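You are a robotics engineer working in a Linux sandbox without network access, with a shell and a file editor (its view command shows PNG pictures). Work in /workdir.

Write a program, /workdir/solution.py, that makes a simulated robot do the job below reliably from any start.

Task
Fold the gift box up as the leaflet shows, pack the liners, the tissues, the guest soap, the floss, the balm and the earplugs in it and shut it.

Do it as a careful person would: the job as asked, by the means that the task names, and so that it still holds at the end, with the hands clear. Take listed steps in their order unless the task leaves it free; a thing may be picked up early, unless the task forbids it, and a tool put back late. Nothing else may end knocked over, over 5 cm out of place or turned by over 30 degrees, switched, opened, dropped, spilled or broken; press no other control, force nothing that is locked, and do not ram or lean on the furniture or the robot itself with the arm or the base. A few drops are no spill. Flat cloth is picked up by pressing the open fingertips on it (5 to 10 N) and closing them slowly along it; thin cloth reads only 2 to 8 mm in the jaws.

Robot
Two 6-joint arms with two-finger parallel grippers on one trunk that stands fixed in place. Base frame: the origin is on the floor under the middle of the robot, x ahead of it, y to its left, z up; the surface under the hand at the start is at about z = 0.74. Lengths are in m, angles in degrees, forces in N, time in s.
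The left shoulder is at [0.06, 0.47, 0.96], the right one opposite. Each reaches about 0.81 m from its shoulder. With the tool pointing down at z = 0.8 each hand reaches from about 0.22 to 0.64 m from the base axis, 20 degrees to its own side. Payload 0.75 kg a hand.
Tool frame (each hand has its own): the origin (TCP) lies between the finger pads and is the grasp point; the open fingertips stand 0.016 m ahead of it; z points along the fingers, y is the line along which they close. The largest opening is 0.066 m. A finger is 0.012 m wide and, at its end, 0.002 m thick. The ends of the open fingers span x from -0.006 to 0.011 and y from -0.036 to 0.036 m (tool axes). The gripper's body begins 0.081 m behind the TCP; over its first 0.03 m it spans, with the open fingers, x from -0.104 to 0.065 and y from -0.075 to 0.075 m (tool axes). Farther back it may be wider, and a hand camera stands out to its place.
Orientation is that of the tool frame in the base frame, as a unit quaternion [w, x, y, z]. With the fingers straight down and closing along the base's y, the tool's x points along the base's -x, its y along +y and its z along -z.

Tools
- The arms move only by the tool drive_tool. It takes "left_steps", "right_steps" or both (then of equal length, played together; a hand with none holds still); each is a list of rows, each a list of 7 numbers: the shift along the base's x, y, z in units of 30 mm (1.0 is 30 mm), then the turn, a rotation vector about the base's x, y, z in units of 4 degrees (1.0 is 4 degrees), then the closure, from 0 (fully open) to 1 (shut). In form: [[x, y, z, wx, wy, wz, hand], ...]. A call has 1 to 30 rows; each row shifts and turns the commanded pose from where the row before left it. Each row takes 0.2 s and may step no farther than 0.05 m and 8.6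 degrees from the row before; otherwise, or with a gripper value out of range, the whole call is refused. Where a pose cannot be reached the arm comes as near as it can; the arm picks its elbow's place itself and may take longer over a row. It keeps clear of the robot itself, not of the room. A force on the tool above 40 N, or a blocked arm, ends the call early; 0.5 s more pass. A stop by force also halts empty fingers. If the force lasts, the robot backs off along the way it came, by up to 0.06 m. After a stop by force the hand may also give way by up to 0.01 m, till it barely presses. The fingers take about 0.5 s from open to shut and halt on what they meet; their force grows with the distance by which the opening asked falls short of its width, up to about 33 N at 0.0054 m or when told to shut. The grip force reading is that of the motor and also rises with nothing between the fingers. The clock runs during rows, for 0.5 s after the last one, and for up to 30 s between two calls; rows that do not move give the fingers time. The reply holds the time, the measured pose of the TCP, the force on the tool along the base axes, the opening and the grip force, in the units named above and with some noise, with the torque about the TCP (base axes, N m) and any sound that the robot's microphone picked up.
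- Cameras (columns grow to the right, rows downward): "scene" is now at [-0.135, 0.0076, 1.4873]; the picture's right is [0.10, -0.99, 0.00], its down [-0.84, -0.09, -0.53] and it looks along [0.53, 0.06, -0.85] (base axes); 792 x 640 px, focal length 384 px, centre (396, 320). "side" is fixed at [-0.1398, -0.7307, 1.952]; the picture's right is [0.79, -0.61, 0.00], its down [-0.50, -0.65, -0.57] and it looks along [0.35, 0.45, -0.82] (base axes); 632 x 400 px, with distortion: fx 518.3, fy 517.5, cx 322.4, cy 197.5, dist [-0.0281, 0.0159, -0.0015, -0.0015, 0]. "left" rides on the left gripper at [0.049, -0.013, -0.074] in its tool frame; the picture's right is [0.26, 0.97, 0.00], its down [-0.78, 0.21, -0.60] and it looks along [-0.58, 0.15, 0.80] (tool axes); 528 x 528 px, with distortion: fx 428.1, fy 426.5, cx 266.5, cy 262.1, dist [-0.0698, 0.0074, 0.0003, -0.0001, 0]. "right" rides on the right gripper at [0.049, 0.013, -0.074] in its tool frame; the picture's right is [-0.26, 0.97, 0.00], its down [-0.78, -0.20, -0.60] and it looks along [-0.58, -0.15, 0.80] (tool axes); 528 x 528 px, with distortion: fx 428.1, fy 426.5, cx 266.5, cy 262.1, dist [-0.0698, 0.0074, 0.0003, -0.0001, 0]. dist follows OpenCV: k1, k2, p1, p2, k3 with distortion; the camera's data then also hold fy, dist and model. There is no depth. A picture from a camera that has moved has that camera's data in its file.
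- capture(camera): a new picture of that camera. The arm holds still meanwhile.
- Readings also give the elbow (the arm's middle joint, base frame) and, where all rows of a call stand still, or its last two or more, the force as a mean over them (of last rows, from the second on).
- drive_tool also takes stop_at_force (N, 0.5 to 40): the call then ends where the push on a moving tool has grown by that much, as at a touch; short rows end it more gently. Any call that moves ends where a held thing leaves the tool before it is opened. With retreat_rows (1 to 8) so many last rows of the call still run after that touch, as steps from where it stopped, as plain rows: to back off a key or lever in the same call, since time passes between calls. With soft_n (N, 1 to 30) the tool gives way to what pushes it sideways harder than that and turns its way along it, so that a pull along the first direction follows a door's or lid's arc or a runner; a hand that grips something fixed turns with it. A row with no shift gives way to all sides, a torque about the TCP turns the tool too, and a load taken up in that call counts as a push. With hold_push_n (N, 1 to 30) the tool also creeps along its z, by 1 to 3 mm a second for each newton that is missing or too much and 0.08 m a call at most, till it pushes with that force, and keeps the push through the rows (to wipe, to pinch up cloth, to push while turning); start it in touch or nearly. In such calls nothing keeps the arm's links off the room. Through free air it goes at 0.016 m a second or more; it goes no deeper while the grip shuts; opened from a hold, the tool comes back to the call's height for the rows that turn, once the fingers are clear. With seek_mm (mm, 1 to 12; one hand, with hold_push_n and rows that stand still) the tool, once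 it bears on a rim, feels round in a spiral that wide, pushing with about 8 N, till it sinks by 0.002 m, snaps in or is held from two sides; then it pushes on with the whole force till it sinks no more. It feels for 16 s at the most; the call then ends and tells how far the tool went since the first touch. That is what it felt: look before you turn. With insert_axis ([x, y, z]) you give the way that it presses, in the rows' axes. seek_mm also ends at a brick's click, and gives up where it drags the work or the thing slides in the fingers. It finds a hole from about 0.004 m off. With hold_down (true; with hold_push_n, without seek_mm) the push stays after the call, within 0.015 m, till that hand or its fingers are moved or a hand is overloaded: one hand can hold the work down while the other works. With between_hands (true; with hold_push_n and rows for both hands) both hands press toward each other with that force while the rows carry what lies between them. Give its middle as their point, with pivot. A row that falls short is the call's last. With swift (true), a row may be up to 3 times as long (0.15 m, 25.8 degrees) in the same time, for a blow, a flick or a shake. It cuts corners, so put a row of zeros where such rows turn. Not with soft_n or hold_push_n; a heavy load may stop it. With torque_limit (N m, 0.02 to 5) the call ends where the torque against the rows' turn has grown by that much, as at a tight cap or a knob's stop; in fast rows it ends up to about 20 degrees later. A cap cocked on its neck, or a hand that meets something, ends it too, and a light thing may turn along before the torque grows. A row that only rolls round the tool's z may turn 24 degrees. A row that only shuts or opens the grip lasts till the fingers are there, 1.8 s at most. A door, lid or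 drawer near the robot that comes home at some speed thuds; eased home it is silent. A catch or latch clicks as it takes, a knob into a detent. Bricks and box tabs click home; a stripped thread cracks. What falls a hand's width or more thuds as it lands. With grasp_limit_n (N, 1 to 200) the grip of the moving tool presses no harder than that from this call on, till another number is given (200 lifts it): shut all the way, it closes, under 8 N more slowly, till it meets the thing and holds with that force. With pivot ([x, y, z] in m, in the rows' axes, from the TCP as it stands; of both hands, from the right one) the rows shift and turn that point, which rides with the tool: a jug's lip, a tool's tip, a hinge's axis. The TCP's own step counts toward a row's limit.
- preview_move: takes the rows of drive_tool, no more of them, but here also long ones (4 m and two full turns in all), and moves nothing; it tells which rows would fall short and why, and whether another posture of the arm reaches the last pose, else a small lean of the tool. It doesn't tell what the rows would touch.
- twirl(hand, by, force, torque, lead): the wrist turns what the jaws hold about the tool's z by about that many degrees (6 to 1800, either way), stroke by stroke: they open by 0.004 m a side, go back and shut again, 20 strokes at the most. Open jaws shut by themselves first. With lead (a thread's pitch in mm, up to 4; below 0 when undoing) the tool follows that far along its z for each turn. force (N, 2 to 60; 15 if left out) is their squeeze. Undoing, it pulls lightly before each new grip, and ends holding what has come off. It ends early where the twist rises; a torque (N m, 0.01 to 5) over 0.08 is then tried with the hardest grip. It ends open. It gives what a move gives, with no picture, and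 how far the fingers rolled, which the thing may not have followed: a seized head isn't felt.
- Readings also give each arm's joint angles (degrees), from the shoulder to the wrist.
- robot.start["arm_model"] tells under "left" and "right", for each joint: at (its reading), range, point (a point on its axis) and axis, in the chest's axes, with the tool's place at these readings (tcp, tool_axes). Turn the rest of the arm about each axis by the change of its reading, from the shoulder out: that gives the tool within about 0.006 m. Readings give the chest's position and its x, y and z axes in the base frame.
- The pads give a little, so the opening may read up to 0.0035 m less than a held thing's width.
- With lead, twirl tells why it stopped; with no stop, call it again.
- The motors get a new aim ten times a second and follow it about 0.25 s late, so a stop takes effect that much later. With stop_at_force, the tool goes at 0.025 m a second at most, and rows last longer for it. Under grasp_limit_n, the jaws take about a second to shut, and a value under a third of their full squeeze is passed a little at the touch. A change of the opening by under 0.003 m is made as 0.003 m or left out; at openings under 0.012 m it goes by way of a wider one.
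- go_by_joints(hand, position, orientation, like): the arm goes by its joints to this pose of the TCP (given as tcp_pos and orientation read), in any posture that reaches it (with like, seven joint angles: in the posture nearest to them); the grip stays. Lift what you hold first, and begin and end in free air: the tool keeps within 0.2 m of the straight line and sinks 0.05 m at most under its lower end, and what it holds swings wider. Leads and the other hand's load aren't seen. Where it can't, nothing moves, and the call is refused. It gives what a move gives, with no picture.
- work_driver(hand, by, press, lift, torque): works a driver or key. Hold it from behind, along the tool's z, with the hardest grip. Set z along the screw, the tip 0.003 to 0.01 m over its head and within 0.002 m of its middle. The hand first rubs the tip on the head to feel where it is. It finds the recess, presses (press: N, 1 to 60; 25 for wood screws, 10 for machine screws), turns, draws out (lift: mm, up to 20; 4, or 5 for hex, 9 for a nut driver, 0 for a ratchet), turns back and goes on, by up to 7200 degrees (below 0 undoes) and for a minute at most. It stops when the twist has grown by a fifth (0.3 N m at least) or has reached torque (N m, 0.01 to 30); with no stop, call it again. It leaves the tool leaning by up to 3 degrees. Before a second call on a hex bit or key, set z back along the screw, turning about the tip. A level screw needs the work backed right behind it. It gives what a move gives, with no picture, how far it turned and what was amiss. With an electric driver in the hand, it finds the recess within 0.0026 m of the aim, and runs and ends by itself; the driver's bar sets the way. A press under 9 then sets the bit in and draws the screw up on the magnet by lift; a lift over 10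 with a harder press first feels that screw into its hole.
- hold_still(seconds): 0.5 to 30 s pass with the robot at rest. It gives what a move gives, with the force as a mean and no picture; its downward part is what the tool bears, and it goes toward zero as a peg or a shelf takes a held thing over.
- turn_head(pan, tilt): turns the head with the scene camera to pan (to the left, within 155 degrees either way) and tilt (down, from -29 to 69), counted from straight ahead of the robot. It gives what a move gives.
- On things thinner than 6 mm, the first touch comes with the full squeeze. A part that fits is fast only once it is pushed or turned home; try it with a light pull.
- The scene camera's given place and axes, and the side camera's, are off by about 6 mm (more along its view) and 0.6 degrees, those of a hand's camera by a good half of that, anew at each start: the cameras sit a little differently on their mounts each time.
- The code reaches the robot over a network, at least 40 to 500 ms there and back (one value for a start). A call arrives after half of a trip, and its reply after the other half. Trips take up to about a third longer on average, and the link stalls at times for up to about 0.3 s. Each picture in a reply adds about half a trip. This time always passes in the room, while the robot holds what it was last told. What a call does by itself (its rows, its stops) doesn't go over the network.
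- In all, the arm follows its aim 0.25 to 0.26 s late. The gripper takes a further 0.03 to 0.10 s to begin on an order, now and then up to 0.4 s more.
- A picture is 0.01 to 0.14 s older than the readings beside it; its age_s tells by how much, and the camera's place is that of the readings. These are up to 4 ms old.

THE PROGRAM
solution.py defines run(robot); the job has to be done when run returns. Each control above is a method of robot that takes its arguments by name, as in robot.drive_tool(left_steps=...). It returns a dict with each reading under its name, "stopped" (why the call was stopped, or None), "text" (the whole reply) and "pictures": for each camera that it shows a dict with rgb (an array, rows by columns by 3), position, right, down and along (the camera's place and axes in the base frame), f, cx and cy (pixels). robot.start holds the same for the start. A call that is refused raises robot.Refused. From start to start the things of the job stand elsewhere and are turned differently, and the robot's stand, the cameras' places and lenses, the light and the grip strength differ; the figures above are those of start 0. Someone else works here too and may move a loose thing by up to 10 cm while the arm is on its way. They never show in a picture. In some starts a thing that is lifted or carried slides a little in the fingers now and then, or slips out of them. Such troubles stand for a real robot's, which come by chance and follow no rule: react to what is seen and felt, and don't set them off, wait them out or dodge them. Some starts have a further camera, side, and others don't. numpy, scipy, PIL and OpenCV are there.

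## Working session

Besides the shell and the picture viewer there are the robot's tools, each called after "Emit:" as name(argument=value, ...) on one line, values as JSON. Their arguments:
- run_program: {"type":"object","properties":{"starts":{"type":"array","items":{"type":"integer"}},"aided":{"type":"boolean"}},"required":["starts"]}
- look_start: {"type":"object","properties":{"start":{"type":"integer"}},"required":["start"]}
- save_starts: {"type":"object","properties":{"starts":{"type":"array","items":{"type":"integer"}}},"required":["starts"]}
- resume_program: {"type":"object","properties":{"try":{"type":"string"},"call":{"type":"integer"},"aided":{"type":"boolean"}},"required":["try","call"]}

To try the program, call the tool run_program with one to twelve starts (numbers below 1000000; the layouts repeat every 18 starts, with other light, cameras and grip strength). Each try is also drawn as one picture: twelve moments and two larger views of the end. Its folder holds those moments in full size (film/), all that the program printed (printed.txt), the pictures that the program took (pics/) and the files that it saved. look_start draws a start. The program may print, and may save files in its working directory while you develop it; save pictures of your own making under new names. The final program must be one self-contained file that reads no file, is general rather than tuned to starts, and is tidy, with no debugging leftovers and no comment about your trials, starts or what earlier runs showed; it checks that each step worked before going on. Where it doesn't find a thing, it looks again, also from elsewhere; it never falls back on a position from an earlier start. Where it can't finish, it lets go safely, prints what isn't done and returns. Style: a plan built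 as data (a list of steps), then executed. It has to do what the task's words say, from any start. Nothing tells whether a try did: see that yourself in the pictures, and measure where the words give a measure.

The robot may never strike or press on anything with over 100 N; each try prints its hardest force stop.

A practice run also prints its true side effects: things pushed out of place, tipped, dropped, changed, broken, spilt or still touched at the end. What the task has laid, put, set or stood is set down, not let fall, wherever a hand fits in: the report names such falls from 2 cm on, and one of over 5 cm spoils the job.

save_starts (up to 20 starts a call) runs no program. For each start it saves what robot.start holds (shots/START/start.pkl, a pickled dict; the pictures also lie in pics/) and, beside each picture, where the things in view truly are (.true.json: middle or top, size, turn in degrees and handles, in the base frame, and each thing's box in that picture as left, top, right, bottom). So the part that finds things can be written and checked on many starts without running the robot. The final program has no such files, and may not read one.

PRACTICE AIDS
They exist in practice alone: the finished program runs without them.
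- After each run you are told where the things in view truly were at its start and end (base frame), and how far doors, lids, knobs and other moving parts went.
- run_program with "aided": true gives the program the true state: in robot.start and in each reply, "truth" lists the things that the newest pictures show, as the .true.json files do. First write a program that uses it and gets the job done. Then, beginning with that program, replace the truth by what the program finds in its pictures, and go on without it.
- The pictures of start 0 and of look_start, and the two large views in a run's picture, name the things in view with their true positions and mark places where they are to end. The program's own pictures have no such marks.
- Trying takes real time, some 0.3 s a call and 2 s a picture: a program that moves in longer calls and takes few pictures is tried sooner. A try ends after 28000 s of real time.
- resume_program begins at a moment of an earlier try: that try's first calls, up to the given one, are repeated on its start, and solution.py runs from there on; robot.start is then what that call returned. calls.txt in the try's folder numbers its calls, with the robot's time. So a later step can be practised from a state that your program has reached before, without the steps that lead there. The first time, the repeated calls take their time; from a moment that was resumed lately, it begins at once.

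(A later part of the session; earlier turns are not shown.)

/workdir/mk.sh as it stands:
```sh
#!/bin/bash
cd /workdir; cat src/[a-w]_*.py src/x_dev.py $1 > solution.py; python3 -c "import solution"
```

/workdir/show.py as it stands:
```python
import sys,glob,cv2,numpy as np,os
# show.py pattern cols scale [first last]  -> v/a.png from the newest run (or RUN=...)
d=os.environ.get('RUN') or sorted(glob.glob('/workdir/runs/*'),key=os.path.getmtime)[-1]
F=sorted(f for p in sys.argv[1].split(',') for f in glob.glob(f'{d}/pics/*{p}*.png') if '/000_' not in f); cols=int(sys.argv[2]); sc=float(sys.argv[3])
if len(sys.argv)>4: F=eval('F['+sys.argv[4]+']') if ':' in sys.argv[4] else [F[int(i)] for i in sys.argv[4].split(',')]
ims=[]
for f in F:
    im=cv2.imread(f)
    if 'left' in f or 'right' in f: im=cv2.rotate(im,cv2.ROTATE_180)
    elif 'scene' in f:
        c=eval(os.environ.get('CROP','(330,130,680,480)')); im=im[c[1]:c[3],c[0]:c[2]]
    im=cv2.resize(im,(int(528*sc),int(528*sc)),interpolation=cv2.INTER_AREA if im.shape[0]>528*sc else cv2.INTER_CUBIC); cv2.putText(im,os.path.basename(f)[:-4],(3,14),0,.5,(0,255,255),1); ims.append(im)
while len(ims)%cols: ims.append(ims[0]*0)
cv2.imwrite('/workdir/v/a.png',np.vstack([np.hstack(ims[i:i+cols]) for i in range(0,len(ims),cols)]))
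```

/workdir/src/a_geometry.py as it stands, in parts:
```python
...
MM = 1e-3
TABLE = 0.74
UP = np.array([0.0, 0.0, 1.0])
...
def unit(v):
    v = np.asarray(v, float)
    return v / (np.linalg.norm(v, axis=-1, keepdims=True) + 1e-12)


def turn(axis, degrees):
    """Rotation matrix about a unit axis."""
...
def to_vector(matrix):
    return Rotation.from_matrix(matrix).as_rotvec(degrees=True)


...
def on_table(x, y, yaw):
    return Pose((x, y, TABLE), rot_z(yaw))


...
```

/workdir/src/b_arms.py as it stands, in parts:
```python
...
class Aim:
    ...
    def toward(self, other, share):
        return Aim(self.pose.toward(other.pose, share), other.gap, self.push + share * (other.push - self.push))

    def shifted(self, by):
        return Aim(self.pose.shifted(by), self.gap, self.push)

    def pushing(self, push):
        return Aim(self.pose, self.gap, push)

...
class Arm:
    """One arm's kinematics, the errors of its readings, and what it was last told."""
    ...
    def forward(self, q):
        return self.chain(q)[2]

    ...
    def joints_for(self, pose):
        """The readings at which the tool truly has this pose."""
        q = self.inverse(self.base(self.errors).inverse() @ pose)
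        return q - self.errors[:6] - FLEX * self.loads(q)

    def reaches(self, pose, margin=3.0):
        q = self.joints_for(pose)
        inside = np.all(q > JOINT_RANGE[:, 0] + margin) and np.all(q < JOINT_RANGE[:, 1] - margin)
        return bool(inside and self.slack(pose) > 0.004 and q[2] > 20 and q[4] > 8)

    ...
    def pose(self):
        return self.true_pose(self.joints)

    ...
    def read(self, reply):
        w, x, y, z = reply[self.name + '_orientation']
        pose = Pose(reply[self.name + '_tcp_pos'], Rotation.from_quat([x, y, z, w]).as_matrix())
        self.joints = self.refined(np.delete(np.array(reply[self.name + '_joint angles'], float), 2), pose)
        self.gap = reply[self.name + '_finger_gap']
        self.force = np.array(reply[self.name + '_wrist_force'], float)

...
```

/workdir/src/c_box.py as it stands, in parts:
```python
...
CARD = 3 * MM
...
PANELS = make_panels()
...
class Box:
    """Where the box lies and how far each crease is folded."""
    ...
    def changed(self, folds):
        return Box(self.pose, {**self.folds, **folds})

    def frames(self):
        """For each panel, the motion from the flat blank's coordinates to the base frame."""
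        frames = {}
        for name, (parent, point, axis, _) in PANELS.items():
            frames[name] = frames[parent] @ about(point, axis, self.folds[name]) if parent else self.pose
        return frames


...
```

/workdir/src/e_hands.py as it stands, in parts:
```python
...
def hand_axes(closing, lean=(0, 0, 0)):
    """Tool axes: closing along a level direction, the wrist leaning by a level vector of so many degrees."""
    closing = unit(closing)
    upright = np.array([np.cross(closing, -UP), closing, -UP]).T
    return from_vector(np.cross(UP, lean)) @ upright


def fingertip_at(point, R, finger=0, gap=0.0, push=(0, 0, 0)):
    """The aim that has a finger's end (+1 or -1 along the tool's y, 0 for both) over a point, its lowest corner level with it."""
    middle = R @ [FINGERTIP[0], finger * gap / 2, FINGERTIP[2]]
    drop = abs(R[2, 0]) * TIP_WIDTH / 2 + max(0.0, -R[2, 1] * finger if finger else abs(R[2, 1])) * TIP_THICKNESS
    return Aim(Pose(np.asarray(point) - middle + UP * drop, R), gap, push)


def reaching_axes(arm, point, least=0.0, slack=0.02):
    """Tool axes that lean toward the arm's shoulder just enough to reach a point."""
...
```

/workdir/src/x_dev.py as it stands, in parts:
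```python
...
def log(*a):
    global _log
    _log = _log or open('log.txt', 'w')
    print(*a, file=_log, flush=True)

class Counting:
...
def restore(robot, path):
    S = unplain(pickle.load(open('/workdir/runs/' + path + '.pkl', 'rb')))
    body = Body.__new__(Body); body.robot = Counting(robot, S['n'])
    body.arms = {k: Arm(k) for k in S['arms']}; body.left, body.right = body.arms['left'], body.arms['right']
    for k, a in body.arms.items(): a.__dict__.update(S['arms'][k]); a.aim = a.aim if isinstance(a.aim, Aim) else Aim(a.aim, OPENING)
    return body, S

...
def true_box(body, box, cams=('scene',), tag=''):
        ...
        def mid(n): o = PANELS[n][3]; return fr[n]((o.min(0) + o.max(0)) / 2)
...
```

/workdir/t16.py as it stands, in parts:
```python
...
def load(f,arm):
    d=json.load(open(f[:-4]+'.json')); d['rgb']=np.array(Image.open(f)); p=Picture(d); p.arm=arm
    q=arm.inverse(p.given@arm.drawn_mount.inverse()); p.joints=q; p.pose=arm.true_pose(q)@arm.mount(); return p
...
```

View /workdir/start0/pics/000_scene.png

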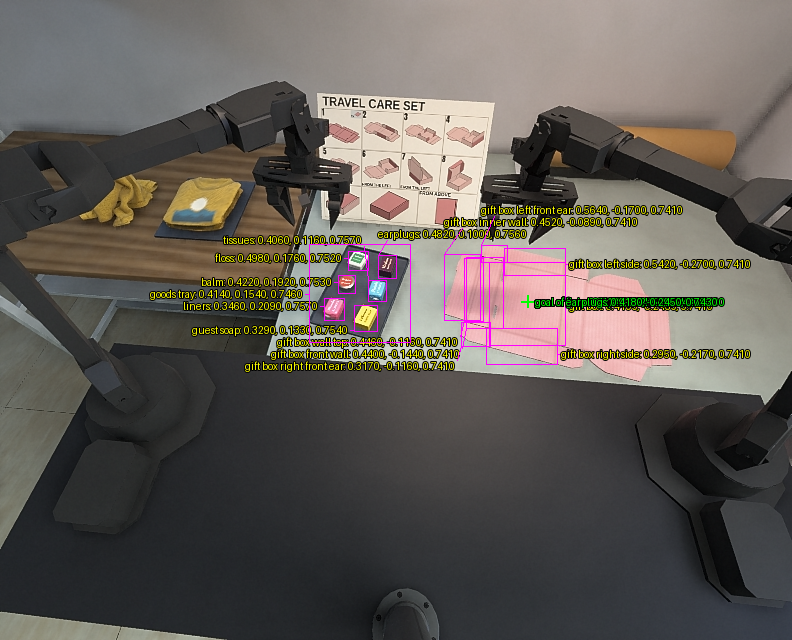

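```bash
cd /workdir; ls shots/0 shots/0/pics; python3 -c "
import json
for t in json.load(open('shots/0/pics/000_scene.true.json')) if isinstance(json.load(open('shots/0/pics/000_scene.true.json')),list) else [json.load(open('shots/0/pics/000_scene.true.json'))]: print(t)
" | cut -c1-330 | head -50; ls v
```

```text
shots/0:
pics
start.pkl

shots/0/pics:
000_left.json
000_left.png
000_left.true.json
000_right.json
000_right.png
000_right.true.json
000_scene.json
000_scene.png
000_scene.true.json
000_side.json
000_side.png
000_side.true.json
{'time_s': 0.0, 'things': [{'name': 'gift box', 'centre': [0.419, -0.243, 0.741], 'size': [0.203, 0.153, 0.003], 'yaw': 168.0, 'tilt': 0, 'foot_top_z': [0.74, 0.743], 'box': [489, 262, 565, 345]}, {'name': 'liners', 'centre': [0.346, 0.209, 0.757], 'size': [0.046, 0.035, 0.025], 'yaw': -12.0, 'tilt': 0, 'foot_top_z': [0.744, 0.7
a.png
b.png
```

```bash
cd /workdir; python3 -c "
import cv2,pickle,numpy as np
im=cv2.imread('shots/0/pics/000_scene.png')[85:235,305:505]
cv2.imwrite('v/a.png',cv2.resize(im,None,fx=6,fy=6,interpolation=cv2.INTER_CUBIC))
import json
for t in json.load(open('shots/0/pics/000_scene.true.json'))['things']: print({k:v for k,v in t.items() if k not in('box',)})
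" | cut -c1-260; ls pics | head; ls runs/002_start0/pics | head -30
```

```text
{'name': 'gift box', 'centre': [0.419, -0.243, 0.741], 'size': [0.203, 0.153, 0.003], 'yaw': 168.0, 'tilt': 0, 'foot_top_z': [0.74, 0.743]}
{'name': 'liners', 'centre': [0.346, 0.209, 0.757], 'size': [0.046, 0.035, 0.025], 'yaw': -12.0, 'tilt': 0, 'foot_top_z': [0.744, 0.769]}
{'name': 'gift box inside', 'top': [0.418, -0.245, 0.743], 'size': [0.176, 0.116], 'yaw': 168.0}
{'name': 'tissues', 'centre': [0.406, 0.116, 0.757], 'size': [0.046, 0.035, 0.025], 'yaw': -8.0, 'tilt': 0, 'foot_top_z': [0.744, 0.769]}
{'name': 'guest soap', 'centre': [0.329, 0.133, 0.754], 'size': [0.05, 0.036, 0.02], 'yaw': -16.0, 'tilt': 0, 'foot_top_z': [0.744, 0.764]}
{'name': 'floss', 'centre': [0.498, 0.176, 0.752], 'size': [0.04, 0.044, 0.017], 'yaw': -107.0, 'tilt': 0, 'foot_top_z': [0.744, 0.761]}
{'name': 'balm', 'centre': [0.422, 0.192, 0.753], 'size': [0.041, 0.041, 0.019], 'yaw': -92.0, 'tilt': 0, 'foot_top_z': [0.744, 0.763]}
{'name': 'earplugs', 'centre': [0.482, 0.1, 0.756], 'size': [0.048, 0.034, 0.024], 'yaw': -10.0, 'tilt': 0, 'foot_top_z': [0.744, 0.768]}
{'name': 'gift box front wall', 'centre': [0.44, -0.144, 0.741], 'moves': 'turns', 'axis': [0.98, -0.21, 0.0], 'pivot': [0.435, -0.169, 0.741], 'now': -0.0, 'shut_open': [90.0, 0.0]}
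{'name': 'gift box wall top', 'centre': [0.446, -0.116, 0.741], 'moves': 'turns', 'axis': [0.98, -0.21, 0.0], 'pivot': [0.446, -0.12, 0.741], 'now': -0.0, 'shut_open': [90.0, 0.0]}
{'name': 'gift box right front ear', 'centre': [0.317, -0.116, 0.741], 'handles': [[0.326, -0.095, 0.741]], 'moves': 'turns', 'axis': [0.98, -0.21, 0.0], 'pivot': [0.31, -0.145, 0.741], 'now': -0.0, 'shut_open': [90.0, 0.0]}
{'name': 'gift box inner wall', 'centre': [0.452, -0.089, 0.741], 'handles': [[0.456, -0.073, 0.741]], 'moves': 'turns', 'axis': [0.98, -0.21, 0.0], 'pivot': [0.447, -0.113, 0.741], 'now': -0.0, 'shut_open': [90.0, 0.0]}
{'name': 'gift box right side', 'centre': [0.295, -0.217, 0.741], 'moves': 'turns', 'axis': [0.21, 0.98, 0.0], 'pivot': [0.319, -0.222, 0.741], 'now': 0.0, 'shut_open': [90.0, 0.0]}
{'name': 'goods tray', 'centre': [0.414, 0.154, 0.746], 'size': [0.17, 0.25, 0.012], 'yaw': -102.0, 'tilt': 0, 'foot_top_z': [0.74, 0.752]}
{'name': 'gift box left front ear', 'centre': [0.564, -0.17, 0.741], 'handles': [[0.559, -0.146, 0.741]], 'moves': 'turns', 'axis': [0.98, -0.21, 0.0], 'pivot': [0.558, -0.199, 0.741], 'now': -0.0, 'shut_open': [90.0, 0.0]}
{'name': 'gift box left side', 'centre': [0.542, -0.27, 0.741], 'moves': 'turns', 'axis': [-0.21, -0.98, 0.0], 'pivot': [0.518, -0.265, 0.741], 'now': 0.0, 'shut_open': [90.0, 0.0]}
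000_left.json
000_left.png
000_right.json
000_right.png
000_scene.json
000_scene.png
000_side.json
000_side.png
002_left.json
002_left.png
004_left.json
004_left.png
007_left.json
007_left.png
009_left.json
009_left.png
011_left.json
011_left.png
014_left.json
014_left.png
016_left.json
016_left.png
020_right.json
020_right.png
022_right.json
022_right.png
024_right.json
024_right.png
029_right.json
029_right.png
```

View /workdir/v/a.png

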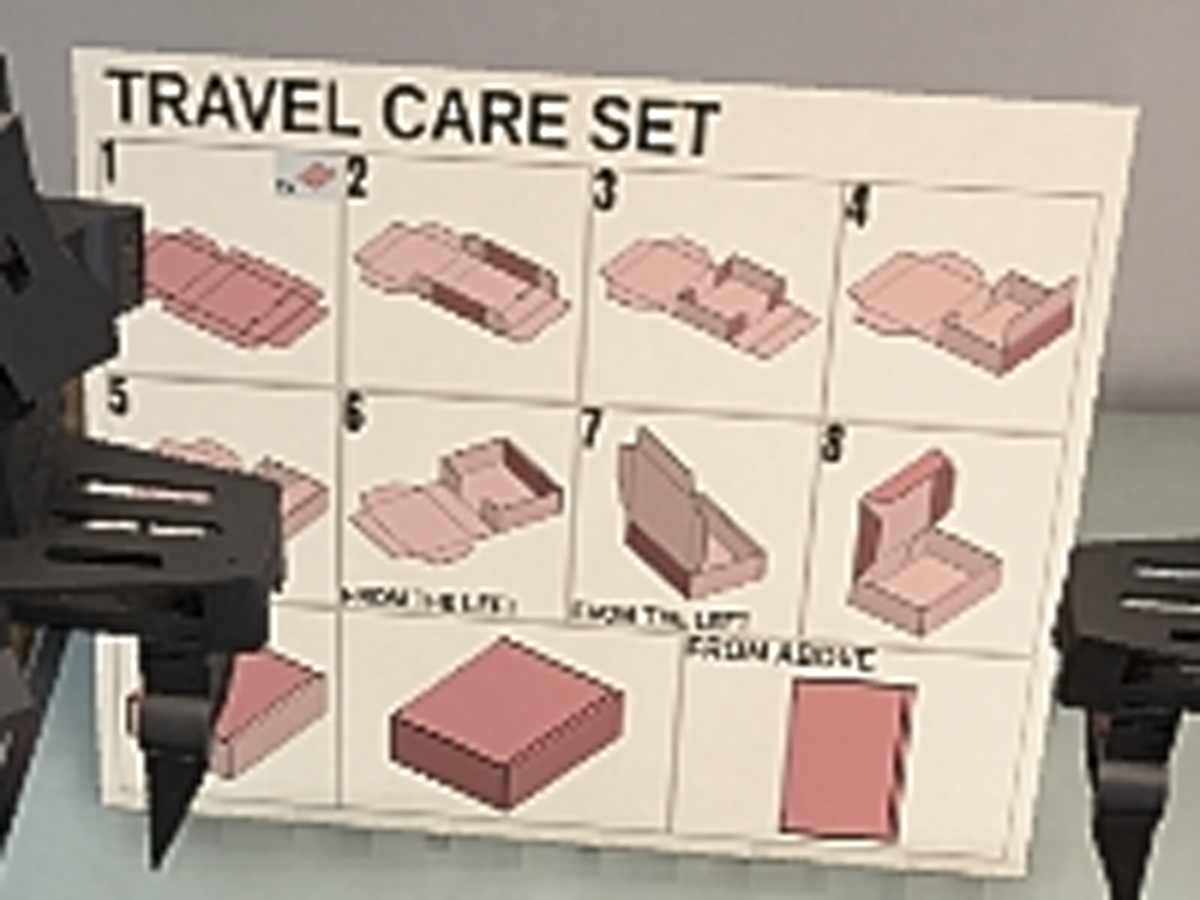

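```bash
cd /workdir; ls runs/018_start16 runs/015_start16; for r in 015 018; do f=$(ls runs/${r}_start16/*.py 2>/dev/null | head -1); [ -n "$f" ] && sed -n '/^def true_box/,$p' $f | tail -n +14; done; cat runs/018_start16/log.txt | cut -c1-200
```

```text
runs/015_start16:
A.pkl
calls.txt
film
film.png
lifted.pkl
log.txt
pics
printed.txt
solution.py

runs/018_start16:
calls.txt
film
film.png
log.txt
pics
printed.txt
side.pkl
solution.py
        new.pose = on_table(*x)
    log(tag, 'call', body.robot.n, 'box', new.pose.p[:2] / MM, round(yaw_of(new.pose), 1), 'tilt', b and b['tilt'], {k: v for k, v in folds.items() if abs(v) > 0.5})
    return new
def press(body, arm, point, force, R=None):
    aim = fingertip_at(point, reaching_axes(arm, point, 15) if R is None else R)
    return [aim.shifted(UP * .08), (aim.shifted(UP * .01), .02), (aim.shifted(-UP*.001), .004), aim.pushing(-UP * force)]

def run(robot):
    body,S=restore(robot,'006_start16/cal'); box=Box(S['blank']); R=body.right; L=body.left
    def st(tag):
        log(tag,'L',(L.pose.p-L.aim.pose.p)/MM,L.force,'R',(R.pose.p-R.aim.pose.p)/MM,R.force)
    A=on_table(0.325,-0.235,0)
    spots={L:np.array([0,.150,CARD]),R:np.array([0,-.17,CARD])}
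    Rs={a:reaching_axes(a,A(spots[a]),15) for a in spots}
    body.move({a:press(body,a,box.pose(spots[a]),8,Rs[a]) for a in spots}); st('press')
    body.move({a:[fingertip_at(A(spots[a]),Rs[a],push=-UP*8+4*unit(A.p-box.pose.p)),fingertip_at(A(spots[a]),Rs[a],push=-UP*8)] for a in spots},step=.008); st('drag')
    body.move({a:[(a.aim.pushing((0,0,0)).shifted(UP*.01),.005),a.aim.pushing((0,0,0)).shifted(UP*.1)] for a in spots})
    box=true_box(body,box); save(body,'A',box=box)
    body.move({L:press(body,L,box.pose([0,.06,CARD]),14)}); st('hold'); log(L.joints)
    box=true_box(body,box)
    s=1; out=box.pose.R[:,0]*s; Rm=hand_axes(box.pose.R[:,0],out*8); g=.045
    def edge(a,r=50.5,N=0,T=0,y=.055,D=0):
        c,n=np.cos(np.radians(a)),np.sin(np.radians(a)); rad=out*c+UP*n; tan=-out*n+UP*c
        return fingertip_at(box.pose([s*.1015,y,CARD/2])+rad*r*MM-tan*CARD/2,Rm,s,g,-rad*N+tan*T-UP*D)
    body.move({R:[edge(0,58).shifted(UP*.08),(edge(0,58).shifted(UP*.01),.02),(edge(0,58,D=4),.004),(edge(0,N=3,D=4),.003),edge(0,N=10,D=4)]}); st('push'); log(R.joints)
    for a0 in (0,20,40):
        body.move({R:[edge(a,N=10,T=min(a/16,1)*4.5) for a in np.arange(a0,a0+20.1,2.5)]}); st('lift'); true_box(body,box,('right',))
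    body.move({R:[edge(60,N=5),edge(50,N=2),edge(45,56)]},step=.004); st('rel'); box=true_box(body,box,('scene',))
    save(body,'lifted',box=box)
        new.pose = on_table(*x)
    log(tag, 'call', body.robot.n, 'box', new.pose.p[:2] / MM, round(yaw_of(new.pose), 1), 'tilt', b and b['tilt'], {k: v for k, v in folds.items() if abs(v) > 0.5})
    return new
def press(body, arm, point, force, R=None):
    aim = fingertip_at(point, reaching_axes(arm, point, 15) if R is None else R)
    return [aim.shifted(UP * .08), (aim.shifted(UP * .01), .02), (aim, .004), aim.shifted(-UP*.001).pushing(-UP * force)]

def run(robot):
    body,S=restore(robot,'015_start16/A'); box=S['box']; R=body.right; L=body.left
    def st(tag):
        log(tag,'L',(L.pose.p-L.aim.pose.p)/MM,L.force,'R',(R.pose.p-R.aim.pose.p)/MM,R.force,'tip',box.pose.inverse()(tip(R,1))/MM,round(R.gap/MM,1))
    body.move({L:press(body,L,box.pose([0,.06,CARD]),14)}); st('hold'); hold=L.aim
    s=1; out=box.pose.R[:,0]*s; Rm=hand_axes(box.pose.R[:,0],out*2); g=.05; off=np.zeros(3)
    def edge(a,r=50.5,N=0,T=0,y=.055,D=0,below=0):
        c,n=np.cos(np.radians(a)),np.sin(np.radians(a)); rad=out*c+UP*n; tan=-out*n+UP*c
        return fingertip_at(box.pose([s*.1015,y,CARD/2])+rad*r*MM-tan*CARD/2+off-UP*below*MM,Rm,s,g,-rad*N+tan*T-UP*D)
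    def both(aims,**k):
        body.move({R:aims,L:[hold.pushing(hold.push-0.8*(a[0] if isinstance(a,tuple) else a).push*[1,1,0]) for a in aims]},**k)
    N=12
    body.move({R:[edge(0,58).shifted(UP*.08),(edge(0,58).shifted(UP*.01),.02),(edge(0,58,D=4),.004),(edge(0,N=3,D=4),.003)]}); both([edge(0,N=N,D=4)]); st('push')
    for k in range(2):
        off+=out*(out@(R.pose.p-R.aim.pose.p)); both([edge(0,N=N,D=4)]); st('push')
    for a0,a1 in ((0,15),(15,30),(30,45)):
        both([edge(a,N=N,T=min(a/16,1)*4.5) for a in np.arange(a0,a1+.1,2.5)]); st('lift'); true_box(body,box,('right',))
    both([edge(45,N=5),edge(35,N=2),edge(30,58)],step=.004); st('rel'); box=true_box(body,box,('scene',)); off*=0
    a0=box.folds['side+']
    both([edge(a0,58,y=0,below=12)]+[edge(a,N=3,T=4.5,y=0,below=12) for a in np.arange(a0,76,5)],step=.005); st('face'); true_box(body,box,('right',))
    def wall(a,z=.036):
        return fingertip_at(box.pose([s*(.1015+(z-CARD/2)/np.tan(np.radians(a))+.0025),0,z]),Rm,s,g,-out*6)
    for a in (95,106):
        both([wall(a)],step=.004); st('wall'); true_box(body,box,('right',))
        both([wall(a).shifted(out*.022).pushing((0,0,0))],step=.006); true_box(body,box,('right',))
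    body.move({R:[R.aim.shifted(UP*.1)]}); box=true_box(body,box,('right','scene'))
    save(body,'side',box=box)
hold L [-2.6 -3.2 -0.4] [-5.9 12.2 15.1] R [ 1.6  0.5 -0. ] [ 2.   1.6 -6.8] tip [  -9.8 -171.7  104.2] 0.0
push L [-2.2 -3.1 -0.6] [-10.7   3.1  16.4] R [-4.   1.9  0.5] [14.5  5.2 -0.6] tip [148.1  56.9   0.3] 50.4
push L [-2.2 -3.2 -0.5] [-12.    3.   16.2] R [-0.9  1.7  0.7] [24.4 10.  -4.4] tip [147.8  56.7   0.7] 51.5
push L [-2.2 -3.2 -0.5] [-11.9   2.6  16.2] R [-0.2  1.7  1.4] [25.1 10.2 -4.4] tip [147.7  56.8   1.4] 51.7
lift L [-1.8 -3.2 -0.5] [-17.5  14.1  16.8] R [-0.9  1.5  2.6] [22.2  7.6 -6.2] tip [145.6  56.5  15.7] 51.4
 call 57 box [ 333.8 -232.9] 0.5 tilt 0 {'side+': 17.5}
lift L [ 9.4  1.4 -0.3] [-10.7   7.6  14.6] R [-15.7   6.4  -6.7] [10.2  7.4 -5.6] tip [124.4  61.8  17.8] 49.6
 call 59 box [ 344. -229.] 0.0 tilt 0 {'side+': 4.9}
lift L [ 9.9  1.4 -0.5] [-3.  -5.4 14.2] R [-17.    3.8  -9.7] [11.5  8.6 -5.9] tip [115.4  59.1  25.4] 49.6
 call 61 box [ 344.2 -229. ] 0.0 tilt 0 {'side+': 4.9}
rel L [ 9.4  1.2 -0.2] [-0.3  5.9 13.9] R [-0.7 -0.2 -1.1] [-11.4  -7.7   1.5] tip [146.5  54.8  28. ] 49.6
 call 63 box [ 344.3 -229. ] 0.1 tilt 0 {'side+': 4.9}
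face L [ 7.  -0.  -0.3] [-8.1 11.8 15.5] R [ 2.6 -0.7  3.9] [16.2  4.5 -1.3] tip [119.2  -0.7  42. ] 50.5
 call 65 box [ 339.7 -230.2] -1.9 tilt 0 {'side+': 61.0}
wall L [ 7.1 -0.1 -0.5] [ 2.7 -8.3 15.9] R [-0.8  1.2  2.1] [15.1  5.6 -2.3] tip [100.2   1.2  38.2] 50.1
 call 67 box [ 339.7 -230.2] -2.0 tilt 0 {'side+': 84.0}
 call 69 box [ 339.7 -230.2] -1.9 tilt 0 {'side+': 57.2}
wall L [ 7.  -0.  -0.4] [  5.8 -16.7  14.3] R [-0.8  1.   2.4] [14.1  5.2 -1.9] tip [93.4  0.9 38.5] 50.2
 call 71 box [ 339.7 -230.3] -2.0 tilt 0 {'side+': 93.0}
 call 73 box [ 339.8 -230.2] -1.9 tilt 0 {'side+': 65.2}
 call 76 box [ 339.7 -230.3] -2.0 tilt 0 {'side+': 45.8}
saved side at call 76
```

```bash
cd /workdir; cat >> src/c_box.py <<'EOF'


class Crease:
    """A place on a panel's crease, and the arcs that the panel sweeps about it."""

    def __init__(self, box, name, along=0.0):
        parent, point, axis, _ = PANELS[name]
        frame = box.frames()[parent]
        self.origin = frame(point + np.abs(axis) * along)
        self.axis, self.inward = frame.R @ axis, frame.R[:, 2]
        self.out = np.cross(self.inward, self.axis)

    def radial(self, angle):
        return turn(self.axis, angle) @ self.out

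    def tangent(self, angle):
        return turn(self.axis, angle) @ self.inward

    def outside(self, angle, radius):
        """A point on the panel's outer face."""
        return self.origin + radius * self.radial(angle) - CARD / 2 * self.tangent(angle)
EOF
cat > src/f_job.py <<'EOF'


# ------------------------------------------------------------------ folding

SIDE_WIDTH = 50.5 * MM
SIGN = {1: '+', -1: '-'}


def span(first, last, step):
    return np.linspace(first, last, int(np.ceil(abs(last - first) / step)) + 1)


class Job:
    """The hands' work on the box."""

    def __init__(self, body, box):
        self.body, self.box, self.left, self.right = body, box, body.left, body.right

    def move(self, ways, **options):
        self.body.move(ways, **options)

    def pressing(self, arm, point, force, R=None):
        """The way down to a point that the shut fingers press on."""
        aim = fingertip_at(point, reaching_axes(arm, point, 15) if R is None else R)
        return [aim.shifted(UP * 0.09), (aim.shifted(UP * 0.01), 0.02), (aim, 0.004), aim.shifted(-UP * MM).pushing(-UP * force)]

    def lifting(self, arm, height=0.09):
        aim = arm.aim.pushing((0, 0, 0))
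        return [(aim.shifted(UP * 0.01), 0.005), aim.shifted(UP * height)]

    def hold(self, arm, x, y, force=14):
        self.move({arm: self.pressing(arm, self.box.pose([x, y, CARD]), force)})

    def release(self, *arms):
        self.move({arm: self.lifting(arm) for arm in arms})

    def against(self, holder, worker, way, share=0.7, **options):
        """Moves one hand while the other, which holds the box, pushes against it."""
        rest = holder.aim.pushing(holder.aim.push * UP)
        pushes = [(aim[0] if isinstance(aim, tuple) else aim).push * [1, 1, 0] for aim in way]
        self.move({worker: way, holder: [rest.pushing(rest.push - share * push) for push in pushes]}, **options)

    def drag(self, goal, spots):
        """Slides the box over the table under both hands."""
        axes = {arm: reaching_axes(arm, max(goal(spot), self.box.pose(spot), key=lambda p: np.linalg.norm(p - arm.shoulder)), 15)
                for arm, spot in spots.items()}
        self.move({arm: self.pressing(arm, self.box.pose(spot), 8, axes[arm]) for arm, spot in spots.items()})
        ways = {arm: [] for arm in spots}
        for share in (0.1, 0.4, 0.7, 1.0):
            for arm, spot in spots.items():
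                drag = 3 * unit(goal(spot) - self.box.pose(spot))
                ways[arm].append(fingertip_at(self.box.pose.toward(goal, share)(spot) - UP * MM, axes[arm], push=drag - 8 * UP))
        self.move(ways, step=0.01)
        self.release(*spots)
        self.box = Box(goal, self.box.folds)

    def pry_side(self, s, peak=36, roll=0.5, push=10):
        """Presses a fingertip against a flat side's edge and bends it up far enough to get under it."""
        arm, crease = self.right, Crease(self.box, 'side' + SIGN[s], 0.045)
        offset = np.zeros(3)

        def at(angle, beyond=0.0, radial=0.0, down=0.0):
            R = hand_axes(self.box.pose.R[:, 0], crease.out * (6 - roll * angle))
            force = -radial * crease.radial(angle) + min(angle / 8, 2.0) * crease.tangent(angle) - down * UP
            return fingertip_at(crease.outside(angle, SIDE_WIDTH + beyond) + offset, R, s, 0.05, force)

        start = at(0, 7 * MM)
        self.against(self.left, arm, [start.shifted(UP * 0.08), (start.shifted(UP * 0.01), 0.02), (at(0, 7 * MM, down=4), 0.004),
                                      (at(0, 0, 3, 4), 0.003), at(0, 0, push, 4)])
        offset += crease.out * (crease.out @ (arm.pose.p - arm.aim.pose.p))
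        self.against(self.left, arm, [at(0, 0, push, 4)] + [at(angle, 0, push) for angle in span(0, peak, 3)])
        self.note('pried')
        self.against(self.left, arm, [at(angle, 0, push) for angle in span(peak, 20, 4)] + [at(18, 2 * MM), at(16, 9 * MM)], step=0.005)

    def fold_side(self, s, peak=138):
        """Takes a side by its raised edge and bends it well over, so that it springs back to nearly upright."""
        arm, name = self.right, 'side' + SIGN[s]
        crease, first = Crease(self.box, name, -0.02), self.box.folds[name]

        def at(angle, beyond=0.0, firm=True):
            R = hand_axes(self.box.pose.R[:, 0], crease.out * np.interp(angle, [30, 90], [3, 12]))
            if angle < 80:
                point = crease.outside(angle, SIDE_WIDTH + beyond) - 11 * MM * UP
                point[2] = max(point[2], TABLE + MM)
            else:
                point = crease.outside(angle, SIDE_WIDTH - 11 * MM)
            force = np.interp(angle, [0, 90], [2, 4.5]) * crease.tangent(angle) - np.interp(angle, [30, 70], [4, 0]) * crease.radial(angle)
            return fingertip_at(point, R, s, np.interp(angle, [70, 120], [0.05, 0.02]), force * firm)

        start = at(first, 8 * MM, False)
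        self.against(self.left, arm, [start.shifted(UP * 0.03), (start, 0.01), (at(first), 0.004)]
                     + [at(angle) for angle in span(first, peak, 7)] + [at(peak)] * 8)
        self.note('over')
        self.against(self.left, arm, [at(angle, 0, False) for angle in span(peak, 62, 15)] + [at(62, 0, False).shifted(UP * 0.07)])

    def fold_ear(self, end, s, peak=146):
        """Sweeps an ear in with one finger and squeezes it against the side, which the other finger backs."""
        arm, name = self.right, end + ' ear' + SIGN[s]
        crease, first = Crease(self.box, name, s * 0.132), self.box.folds[name]
        upright = Crease(self.box.changed({'side' + SIGN[s]: 86}), name, s * 0.132)
        R = hand_axes(self.box.pose.R[:, 0])

        def at(angle, crease=upright):
            clearance = np.interp(angle, [0, 90, peak], [11, 7, 2]) * MM
            point = crease.outside(angle, 0.031) - clearance * crease.tangent(angle)
            backing = crease.origin - np.interp(angle, [90, peak], [9, 1]) * MM * crease.inward
            return fingertip_at(point, R, -s, max(0.014, s * (backing - point) @ self.box.pose.R[:, 0]))

        start = at(first - 15, crease)
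        self.move({arm: [start.shifted(UP * 0.06), (start, 0.015)] + [at(angle) for angle in span(first + 10, peak, 10)] + [at(peak)] * 8})
        self.note('squeezed')
        self.move({arm: [at(angle) for angle in span(peak, 70, 20)] + [at(70).shifted(UP * 0.06)]})
EOF
cat >> src/x_dev.py <<'EOF'

GRIP_BOXES = np.array([[-25, 25, -75, 75, -111, -81], [-104, 0, -25, 25, -140, -81], [0, 65, -30, 30, -110, -62], [-35, 35, -45, 45, -230, -111]]) * MM
def gripper_points(gap):
    pts = [np.stack(np.meshgrid(*[np.linspace(b[i], b[i + 1], int((b[i + 1] - b[i]) / .012) + 2) for i in (0, 2, 4)]), -1).reshape(-1, 3) for b in GRIP_BOXES]
    for h in np.arange(0, .098, .01):
        pts.append([[x, s * y, .0165 - h] for s in (1, -1) for x in (max(-.002 - .371 * h, -.018), min(.0074 + .2 * h, .018)) for y in (gap / 2, gap / 2 + .002 + .43 * h)])
    return np.vstack(pts)
def clearance(a, b):
    from scipy.spatial import cKDTree
    A, B = a.pose(gripper_points(a.gap)), b.pose(gripper_points(b.gap))
    both = np.vstack([A, B]); deck = np.hypot(np.maximum(both[:, 0] - .18, 0), np.maximum(both[:, 2] - .833, 0)).min()
    return round(cKDTree(A).query(B)[0].min() / MM), round(deck / MM)

class DevJob(Job):
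    cams = ('scene',)
    def move(self, ways, **o):
        n = max(len(w) for w in ways.values()); cs = []
        for i in range(n):
            g = lambda arm: (lambda a: a[0] if isinstance(a, tuple) else a)(ways[arm][min(i, len(ways[arm]) - 1)]) if arm in ways else arm.aim
            cs.append(clearance(g(self.left), g(self.right)))
        cs = np.array(cs)
        if cs.min() < 12: log('   CLOSE hands/deck', cs.min(0), 'at', cs.argmin(0), 'of', n)
        for arm, w in ways.items():
            bad = [i for i, a in enumerate(w) if not arm.reaches((a[0] if isinstance(a, tuple) else a).pose)]
            if bad: log('   UNREACHABLE', arm.name, bad)
        self.body.move(ways, **o)
    def note(self, tag, cams=None):
        L, R = self.left, self.right
        log('  ', tag, 't', round(self.body.reply['clock']), 'L', (L.pose.p - L.aim.pose.p) / MM, L.force, round(L.gap / MM), 'R', (R.pose.p - R.aim.pose.p) / MM, R.force, round(R.gap / MM),
            [l for l in self.body.reply['text'].splitlines() if 'sound' in l.lower() or 'click' in l.lower()])
        return true_box(self.body, self.box, cams or self.cams, '     ')
    def see(self, tag='', cams=None):
        self.box = true_box(self.body, self.box, cams or self.cams, tag)
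    def save(self, name): save(self.body, name, box=self.box)
def resume(robot, path):
    body, S = restore(robot, path); return DevJob(body, S['box'])
EOF
cat > exp.py <<'EOF'
def run(robot):
    j=resume(robot,'020_start16/side'); L,R=j.left,j.right
    j.release(L); j.see('start')
    j.drag(on_table(.395,-.23,0),{L:np.array([0,.15,CARD]),R:np.array([0,-.17,CARD])}); j.see('B')
    j.hold(L,.03,.065); j.see('held'); j.save('B')
    j.cams=('right',); j.pry_side(-1); j.cams=('scene','right'); j.see('set')
    if j.box.folds['side-']>4: j.fold_side(-1); j.see('side'); j.save('sides')
EOF
./mk.sh exp.py
```

```text
(no output)
```

Emit:
resume_program(try="020_start16", call=106, aided=true)

```text
start 16: the program ran to its end; ended at 321 s after 14 calls; force stops 0; side effects: care box is still touched; picture: runs/021_start16/film.png
truly, at the start (base frame, m): gift box middle [0.339, -0.138, 0.741], turned -178.0 degrees; liners middle [0.446, 0.136, 0.757], turned -178.0 degrees; gift box inside top [0.339, -0.139, 0.743], turned -178.0 degrees; tissues middle [0.365, 0.212, 0.757], turned -174.0 degrees; guest soap middle [0.444, 0.214, 0.754], turned 178.0 degrees; floss middle [0.29, 0.132, 0.752], turned 87.0 degrees; balm middle [0.368, 0.134, 0.753], turned 102.0 degrees; earplugs middle [0.288, 0.21, 0.756], turned -176.0 degrees; gift box front wall middle [0.336, -0.036, 0.741], turned to -0.0 degrees (shut 90.0, open 0.0); gift box wall top middle [0.336, -0.008, 0.741], turned to -0.0 degrees (shut 90.0, open 0.0); gift box inner wall middle [0.335, 0.02, 0.741], turned to -0.0 degrees (shut 90.0, open 0.0); gift box left front ear middle [0.463, -0.032, 0.741], turned to -0.0 degrees (shut 90.0, open 0.0); goods tray middle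 [0.367, 0.173, 0.746], turned 92.0 degrees; gift box right front ear middle [0.21, -0.039, 0.741], turned to -0.0 degrees (shut 90.0, open 0.0); gift box left side middle [0.466, -0.134, 0.741], turned to 0.0 degrees (shut 90.0, open 0.0); gift box right side middle [0.213, -0.141, 0.741], turned to 0.0 degrees (shut 90.0, open 0.0)
truly, at the end (base frame, m): gift box middle [0.394, -0.23, 0.741], turned 179.0 degrees; liners middle [0.446, 0.136, 0.757], turned -178.0 degrees; tissues middle [0.365, 0.212, 0.757], turned -174.0 degrees; guest soap middle [0.444, 0.214, 0.754], turned 178.0 degrees; floss middle [0.29, 0.132, 0.752], turned 87.0 degrees; balm middle [0.368, 0.134, 0.753], turned 102.0 degrees; earplugs middle [0.288, 0.21, 0.756], turned -176.0 degrees; gift box front wall middle [0.395, -0.128, 0.742], turned to 0.0 degrees (shut 90.0, open 0.0); gift box right side middle [0.267, -0.228, 0.742], turned to 0.1 degrees (shut 90.0, open 0.0); gift box wall top middle [0.395, -0.1, 0.742], turned to -0.1 degrees (shut 90.0, open 0.0); gift box right front ear middle [0.268, -0.126, 0.742], turned to 0.0 degrees (shut 90.0, open 0.0); gift box left front ear middle [0.502, -0.129, 0.766], turned to -0.1 degrees (shut 90.0, open 0.0); gift box inner wall middle [0.396, -0.072, 0.742], turned to 0.1 degrees (shut 90.0, open 0.0); gift box left side middle [0.501, -0.231, 0.766], turned to 77.3 degrees (shut 90.0, open 0.0); gift box right back ear middle [0.266, -0.33, 0.742], turned to 0.1 degrees (shut 90.0, open 0.0); gift box back wall middle [0.392, -0.332, 0.742], turned to -0.0 degrees (shut 90.0, open 0.0)
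truly, parts that move: gift box front wall turns from 90 (shut) to 0 (open) degrees: -0 at the start, -0 to 0.2 on the way, 0 at the end; gift box wall top turns from 90 (shut) to 0 (open) degrees: -0 at the start, -0.1 to -0 on the way, -0.1 at the end; gift box inner wall turns from 90 (shut) to 0 (open) degrees: -0 at the start, -0 to 0.2 on the way, 0.1 at the end; gift box left front ear turns from 90 (shut) to 0 (open) degrees: -0 at the start, -0.1 to -0 on the way, -0.1 at the end; gift box right front ear turns from 90 (shut) to 0 (open) degrees: -0 at the start, -0 to 0.1 on the way, 0 at the end; gift box left side turns from 90 (shut) to 0 (open) degrees: 0 at the start, 0 to 133.5 on the way, 77.3 at the end; gift box right side turns from 90 (shut) to 0 (open) degrees: 0 at the start, 0 to 0.1 on the way, 0.1 at the end; gift box back wall turns from 90 (shut) to 0 (open) degrees: -0 at the start, -0 to -0 on the way, -0 at the end
```

```bash
cd /workdir; ./lg
```

```text
start call 108 box [ 332.  -226.9] -2.7 tilt 0 {'side+': 77.5}
   UNREACHABLE right [1, 2, 3]
   UNREACHABLE right [0, 1, 2]
B call 112 box [ 392.7 -228.9] -0.8 tilt 0 {}
   UNREACHABLE left [2, 3]
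held call 114 box [ 392.8 -229.9] -0.7 tilt 0 {'side+': 77.3}
saved B at call 114
   CLOSE hands/deck [10  0] at [3 2] of 5
   UNREACHABLE left [0, 1, 2, 3, 4]
   CLOSE hands/deck [2 0] at [12  0] of 14
   UNREACHABLE left [0, 1, 2, 3, 4, 5, 6, 7, 8, 9, 10, 11, 12, 13]
   pried t 318 L [-1.6 -2.5 -0.3] [ 5.2 -8.6 14.9] 0 R [-7.9 -3.7  6.8] [-7.5 -6.6  2.5] 50 []
      call 117 box [ 392.8 -229.8] -0.7 tilt 0 {'side+': 77.3}
   CLOSE hands/deck [ 2 16] at [0 6] of 7
   UNREACHABLE left [0, 1, 2, 3, 4, 5, 6]
set call 120 box [ 393.7 -229.9] -0.7 tilt 0 {'side+': 77.3}
```

```bash
cd /workdir; cat runs/021_start16/calls.txt | tail -9 | cut -c1-250; CROP="(380,200,680,500)" python3 show.py right,scene 3 .8 -3:; python3 - <<'EOF'
exec(''.join(open(f'src/{n}.py').read() for n in('a_geometry','b_arms','c_box','d_sight','e_hands')))
np.set_printoptions(precision=1,suppress=True)
a=Arm('right'); p=np.array([.395,-.4,.743]); print(a.joints_for(fingertip_at(p,reaching_axes(a,p,15)).pose))
a=Arm('left'); p=np.array([.425,-.165,.743]); print(a.joints_for(fingertip_at(p,reaching_axes(a,p,15)).pose))
import pickle; s=pickle.load(open('shots/0/start.pkl','rb')); print([(j['range']) for j in s['arm_model']['left']['joints']] if 'joints' in s['arm_model']['left'] else s['arm_model']['left'])
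EOF
```

```text
112 305.1 s capture
113 309.0 s drive_tool
114 309.1 s capture
115 314.3 s drive_tool
116 317.8 s drive_tool
117 317.9 s capture
118 320.6 s drive_tool
119 320.7 s capture
120 320.9 s capture
[ 11.8  19.5 134.3   0.   11.2  -0. ]
[60.1 69.4 41.9 -0.  23.6  0. ]
{'at': [40.75, 8.4, 0.0, 88.27, -0.02, 83.95, 40.6], 'range': [[-175.0, 175.0], [-104.0, 70.0], [0.0, 0.0], [2.0, 178.0], [-175.0, 175.0], [-105.0, 126.0], [-175.0, 175.0]], 'point': [[0.06, 0.47, -0.048], [0.06, 0.47, 0.0], [0.06, 0.47, 0.0], [0.1378, 0.4029, 0.2881], [0.2883, 0.2733, 0.2649], [0.3636, 0.2085, 0.2533], [0.3627, 0.2092, 0.1485]], 'axis': [[0.0, 0.0, -1.0], [0.6527, 0.7576, 0.0], [0.0, 0.0, 0.0], [0.6527, 0.7576, 0.0], [-0.7525, 0.6483, 0.1161], [0.6527, 0.7576, 0.0003], [0.008, -0.0072, 0.9999]], 'slides': [False, False, False, False, False, False, False], 'tcp': [0.3621, 0.2099, 0.0535], 'tool_axes': [[-1.0, 0.0017, 0.0072], [0.0018, 1.0, 0.0072], [-0.0072, 0.0072, -0.9999]]}
```

View /workdir/v/a.png

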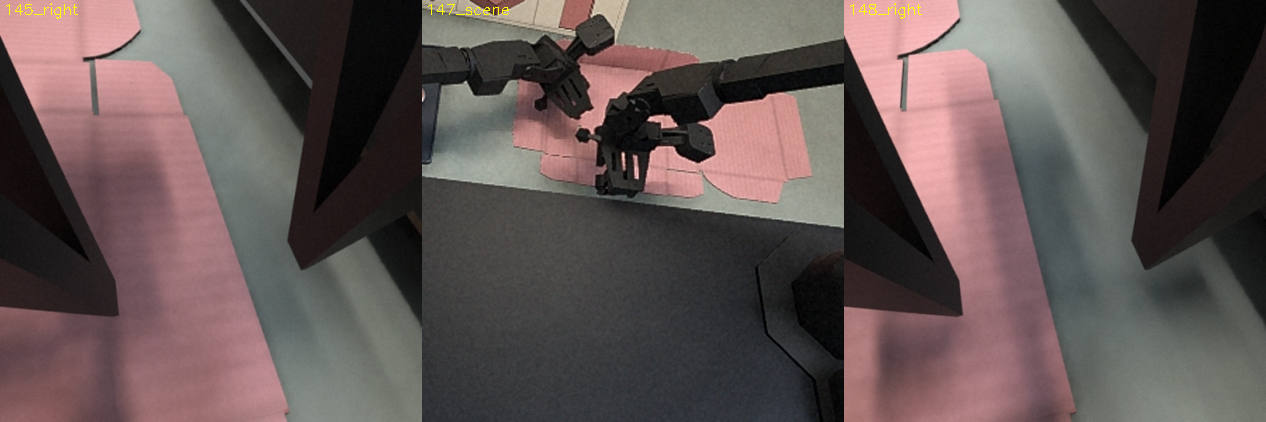

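```bash
cd /workdir; cat > exp.py <<'EOF'
def run(robot):
    j=resume(robot,'021_start16/B'); L,R=j.left,j.right
    def prev(aim):
        c=R.forward(R.joints_for(aim.pose)); mid=c.shifted(UP*.1)
        rows=[[*((mid.p-R.told.p)/.03),*(to_vector(mid.R@R.told.R.T)/4),1-aim.gap/.066],[0,0,-.1/.03,0,0,0,1-aim.gap/.066]]
        return robot.preview_move(right_steps=[[float(v) for v in r] for r in rows])['text']
    for name,closing,lean,gap in (('x',(1,0,0),0,.05),('x',(1,0,0),6,.05),('x',(1,0,0),-10,.05)):
        for x in (.27,.255,.24,.225,.21):
            log(name,lean,x,prev(fingertip_at([x,-.3,TABLE],hand_axes(closing,(-lean,0,0)),-1,gap))[:260].replace('\n',' '))
EOF
./mk.sh exp.py
```

```text
(no output)
```

Emit:
resume_program(try="021_start16", call=114, aided=true)

```text
start 16: the program ran to its end; ended at 311 s after 15 calls; force stops 0; side effects: care box is still touched; picture: runs/022_start16/film.png
truly, at the start (base frame, m): gift box middle [0.339, -0.138, 0.741], turned -178.0 degrees; liners middle [0.446, 0.136, 0.757], turned -178.0 degrees; gift box inside top [0.339, -0.139, 0.743], turned -178.0 degrees; tissues middle [0.365, 0.212, 0.757], turned -174.0 degrees; guest soap middle [0.444, 0.214, 0.754], turned 178.0 degrees; floss middle [0.29, 0.132, 0.752], turned 87.0 degrees; balm middle [0.368, 0.134, 0.753], turned 102.0 degrees; earplugs middle [0.288, 0.21, 0.756], turned -176.0 degrees; gift box front wall middle [0.336, -0.036, 0.741], turned to -0.0 degrees (shut 90.0, open 0.0); gift box wall top middle [0.336, -0.008, 0.741], turned to -0.0 degrees (shut 90.0, open 0.0); gift box inner wall middle [0.335, 0.02, 0.741], turned to -0.0 degrees (shut 90.0, open 0.0); gift box left front ear middle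 [0.463, -0.032, 0.741], turned to -0.0 degrees (shut 90.0, open 0.0); goods tray middle [0.367, 0.173, 0.746], turned 92.0 degrees; gift box right front ear middle [0.21, -0.039, 0.741], turned to -0.0 degrees (shut 90.0, open 0.0); gift box left side middle [0.466, -0.134, 0.741], turned to 0.0 degrees (shut 90.0, open 0.0); gift box right side middle [0.213, -0.141, 0.741], turned to 0.0 degrees (shut 90.0, open 0.0)
truly, at the end (base frame, m): gift box middle [0.393, -0.23, 0.741], turned 179.0 degrees; liners middle [0.446, 0.136, 0.757], turned -178.0 degrees; gift box inside top [0.393, -0.232, 0.743], turned 179.0 degrees; tissues middle [0.365, 0.212, 0.757], turned -174.0 degrees; guest soap middle [0.444, 0.214, 0.754], turned 178.0 degrees; floss middle [0.29, 0.132, 0.752], turned 87.0 degrees; balm middle [0.368, 0.134, 0.753], turned 102.0 degrees; earplugs middle [0.288, 0.21, 0.756], turned -176.0 degrees; gift box front wall middle [0.394, -0.128, 0.742], turned to 0.0 degrees (shut 90.0, open 0.0); gift box wall top middle [0.394, -0.1, 0.742], turned to -0.1 degrees (shut 90.0, open 0.0); gift box left front ear middle [0.501, -0.129, 0.766], turned to -0.1 degrees (shut 90.0, open 0.0); gift box inner wall middle [0.395, -0.072, 0.742], turned to 0.1 degrees (shut 90.0, open 0.0); gift box left side middle [0.5, -0.231, 0.766], turned to 77.3 degrees (shut 90.0, open 0.0); gift box lid middle [0.39, -0.428, 0.742], turned to -0.0 degrees (shut 90.0, open 0.0); gift box back wall middle [0.392, -0.332, 0.742], turned to 0.0 degrees (shut 90.0, open 0.0); gift box left back ear middle [0.499, -0.333, 0.766], turned to 0.0 degrees (shut 90.0, open 0.0)
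truly, parts that move: gift box front wall turns from 90 (shut) to 0 (open) degrees: -0 at the start, -0 to 0.1 on the way, 0 at the end; gift box wall top turns from 90 (shut) to 0 (open) degrees: -0 at the start, -0.1 to -0 on the way, -0.1 at the end; gift box inner wall turns from 90 (shut) to 0 (open) degrees: -0 at the start, -0 to 0.2 on the way, 0.1 at the end; gift box left front ear turns from 90 (shut) to 0 (open) degrees: -0 at the start, -0.1 to -0 on the way, -0.1 at the end; gift box right front ear turns from 90 (shut) to 0 (open) degrees: -0 at the start, -0 to -0 on the way, 0 at the end; gift box left side turns from 90 (shut) to 0 (open) degrees: 0 at the start, 0 to 77.6 on the way, 77.3 at the end; gift box right side turns from 90 (shut) to 0 (open) degrees: 0 at the start, 0 to 0.1 on the way, 0.1 at the end; gift box left back ear turns from 90 (shut) to 0 (open) degrees: 0 at the start, 0 to 0 on the way, 0 at the end
```

```bash
cd /workdir; ./lg
```

```text
x 0 0.27 every row is in reach
x 0 0.255 every row is in reach
x 0 0.24 every row is in reach
x 0 0.225 right hand would fall short: row 2 (row 2: the arm would meet the robot's body; short by 0.003 m and 0.0 degrees; no clear posture reaches the last pose from here; it does with the tool turned by [-1.0, 15.0, 0.0] degrees about the base axes)
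x 0 0.21 right hand would fall short: row 2 (row 2: the arm would meet the robot's body; short by 0.006 m and 0.0 degrees; no clear posture reaches the last pose from here; it does with the tool turned by [-1.0, 15.0, 0.0] degrees about the base axes)
x 6 0.27 every row is in reach
x 6 0.255 every row is in reach
x 6 0.24 every row is in reach
x 6 0.225 right hand would fall short: row 2 (row 2: the arm would meet the robot's body; short by 0.011 m and 0.0 degrees; no clear posture reaches the last pose from here; it does with the tool turned by [-1.0, 15.0, 0.0] degrees about the base axes)
x 6 0.21 right hand would fall short: row 2 (row 2: the arm would meet the robot's body; short by 0.011 m and 0.0 degrees; no clear posture reaches the last pose from here; it does with the tool turned by [-1.0, 15.0, 0.0] degrees about the base axes)
x -10 0.27 every row is in reach
x -10 0.255 every row is in reach
x -10 0.24 every row is in reach
x -10 0.225 every row is in reach
x -10 0.21 every row is in reach
```

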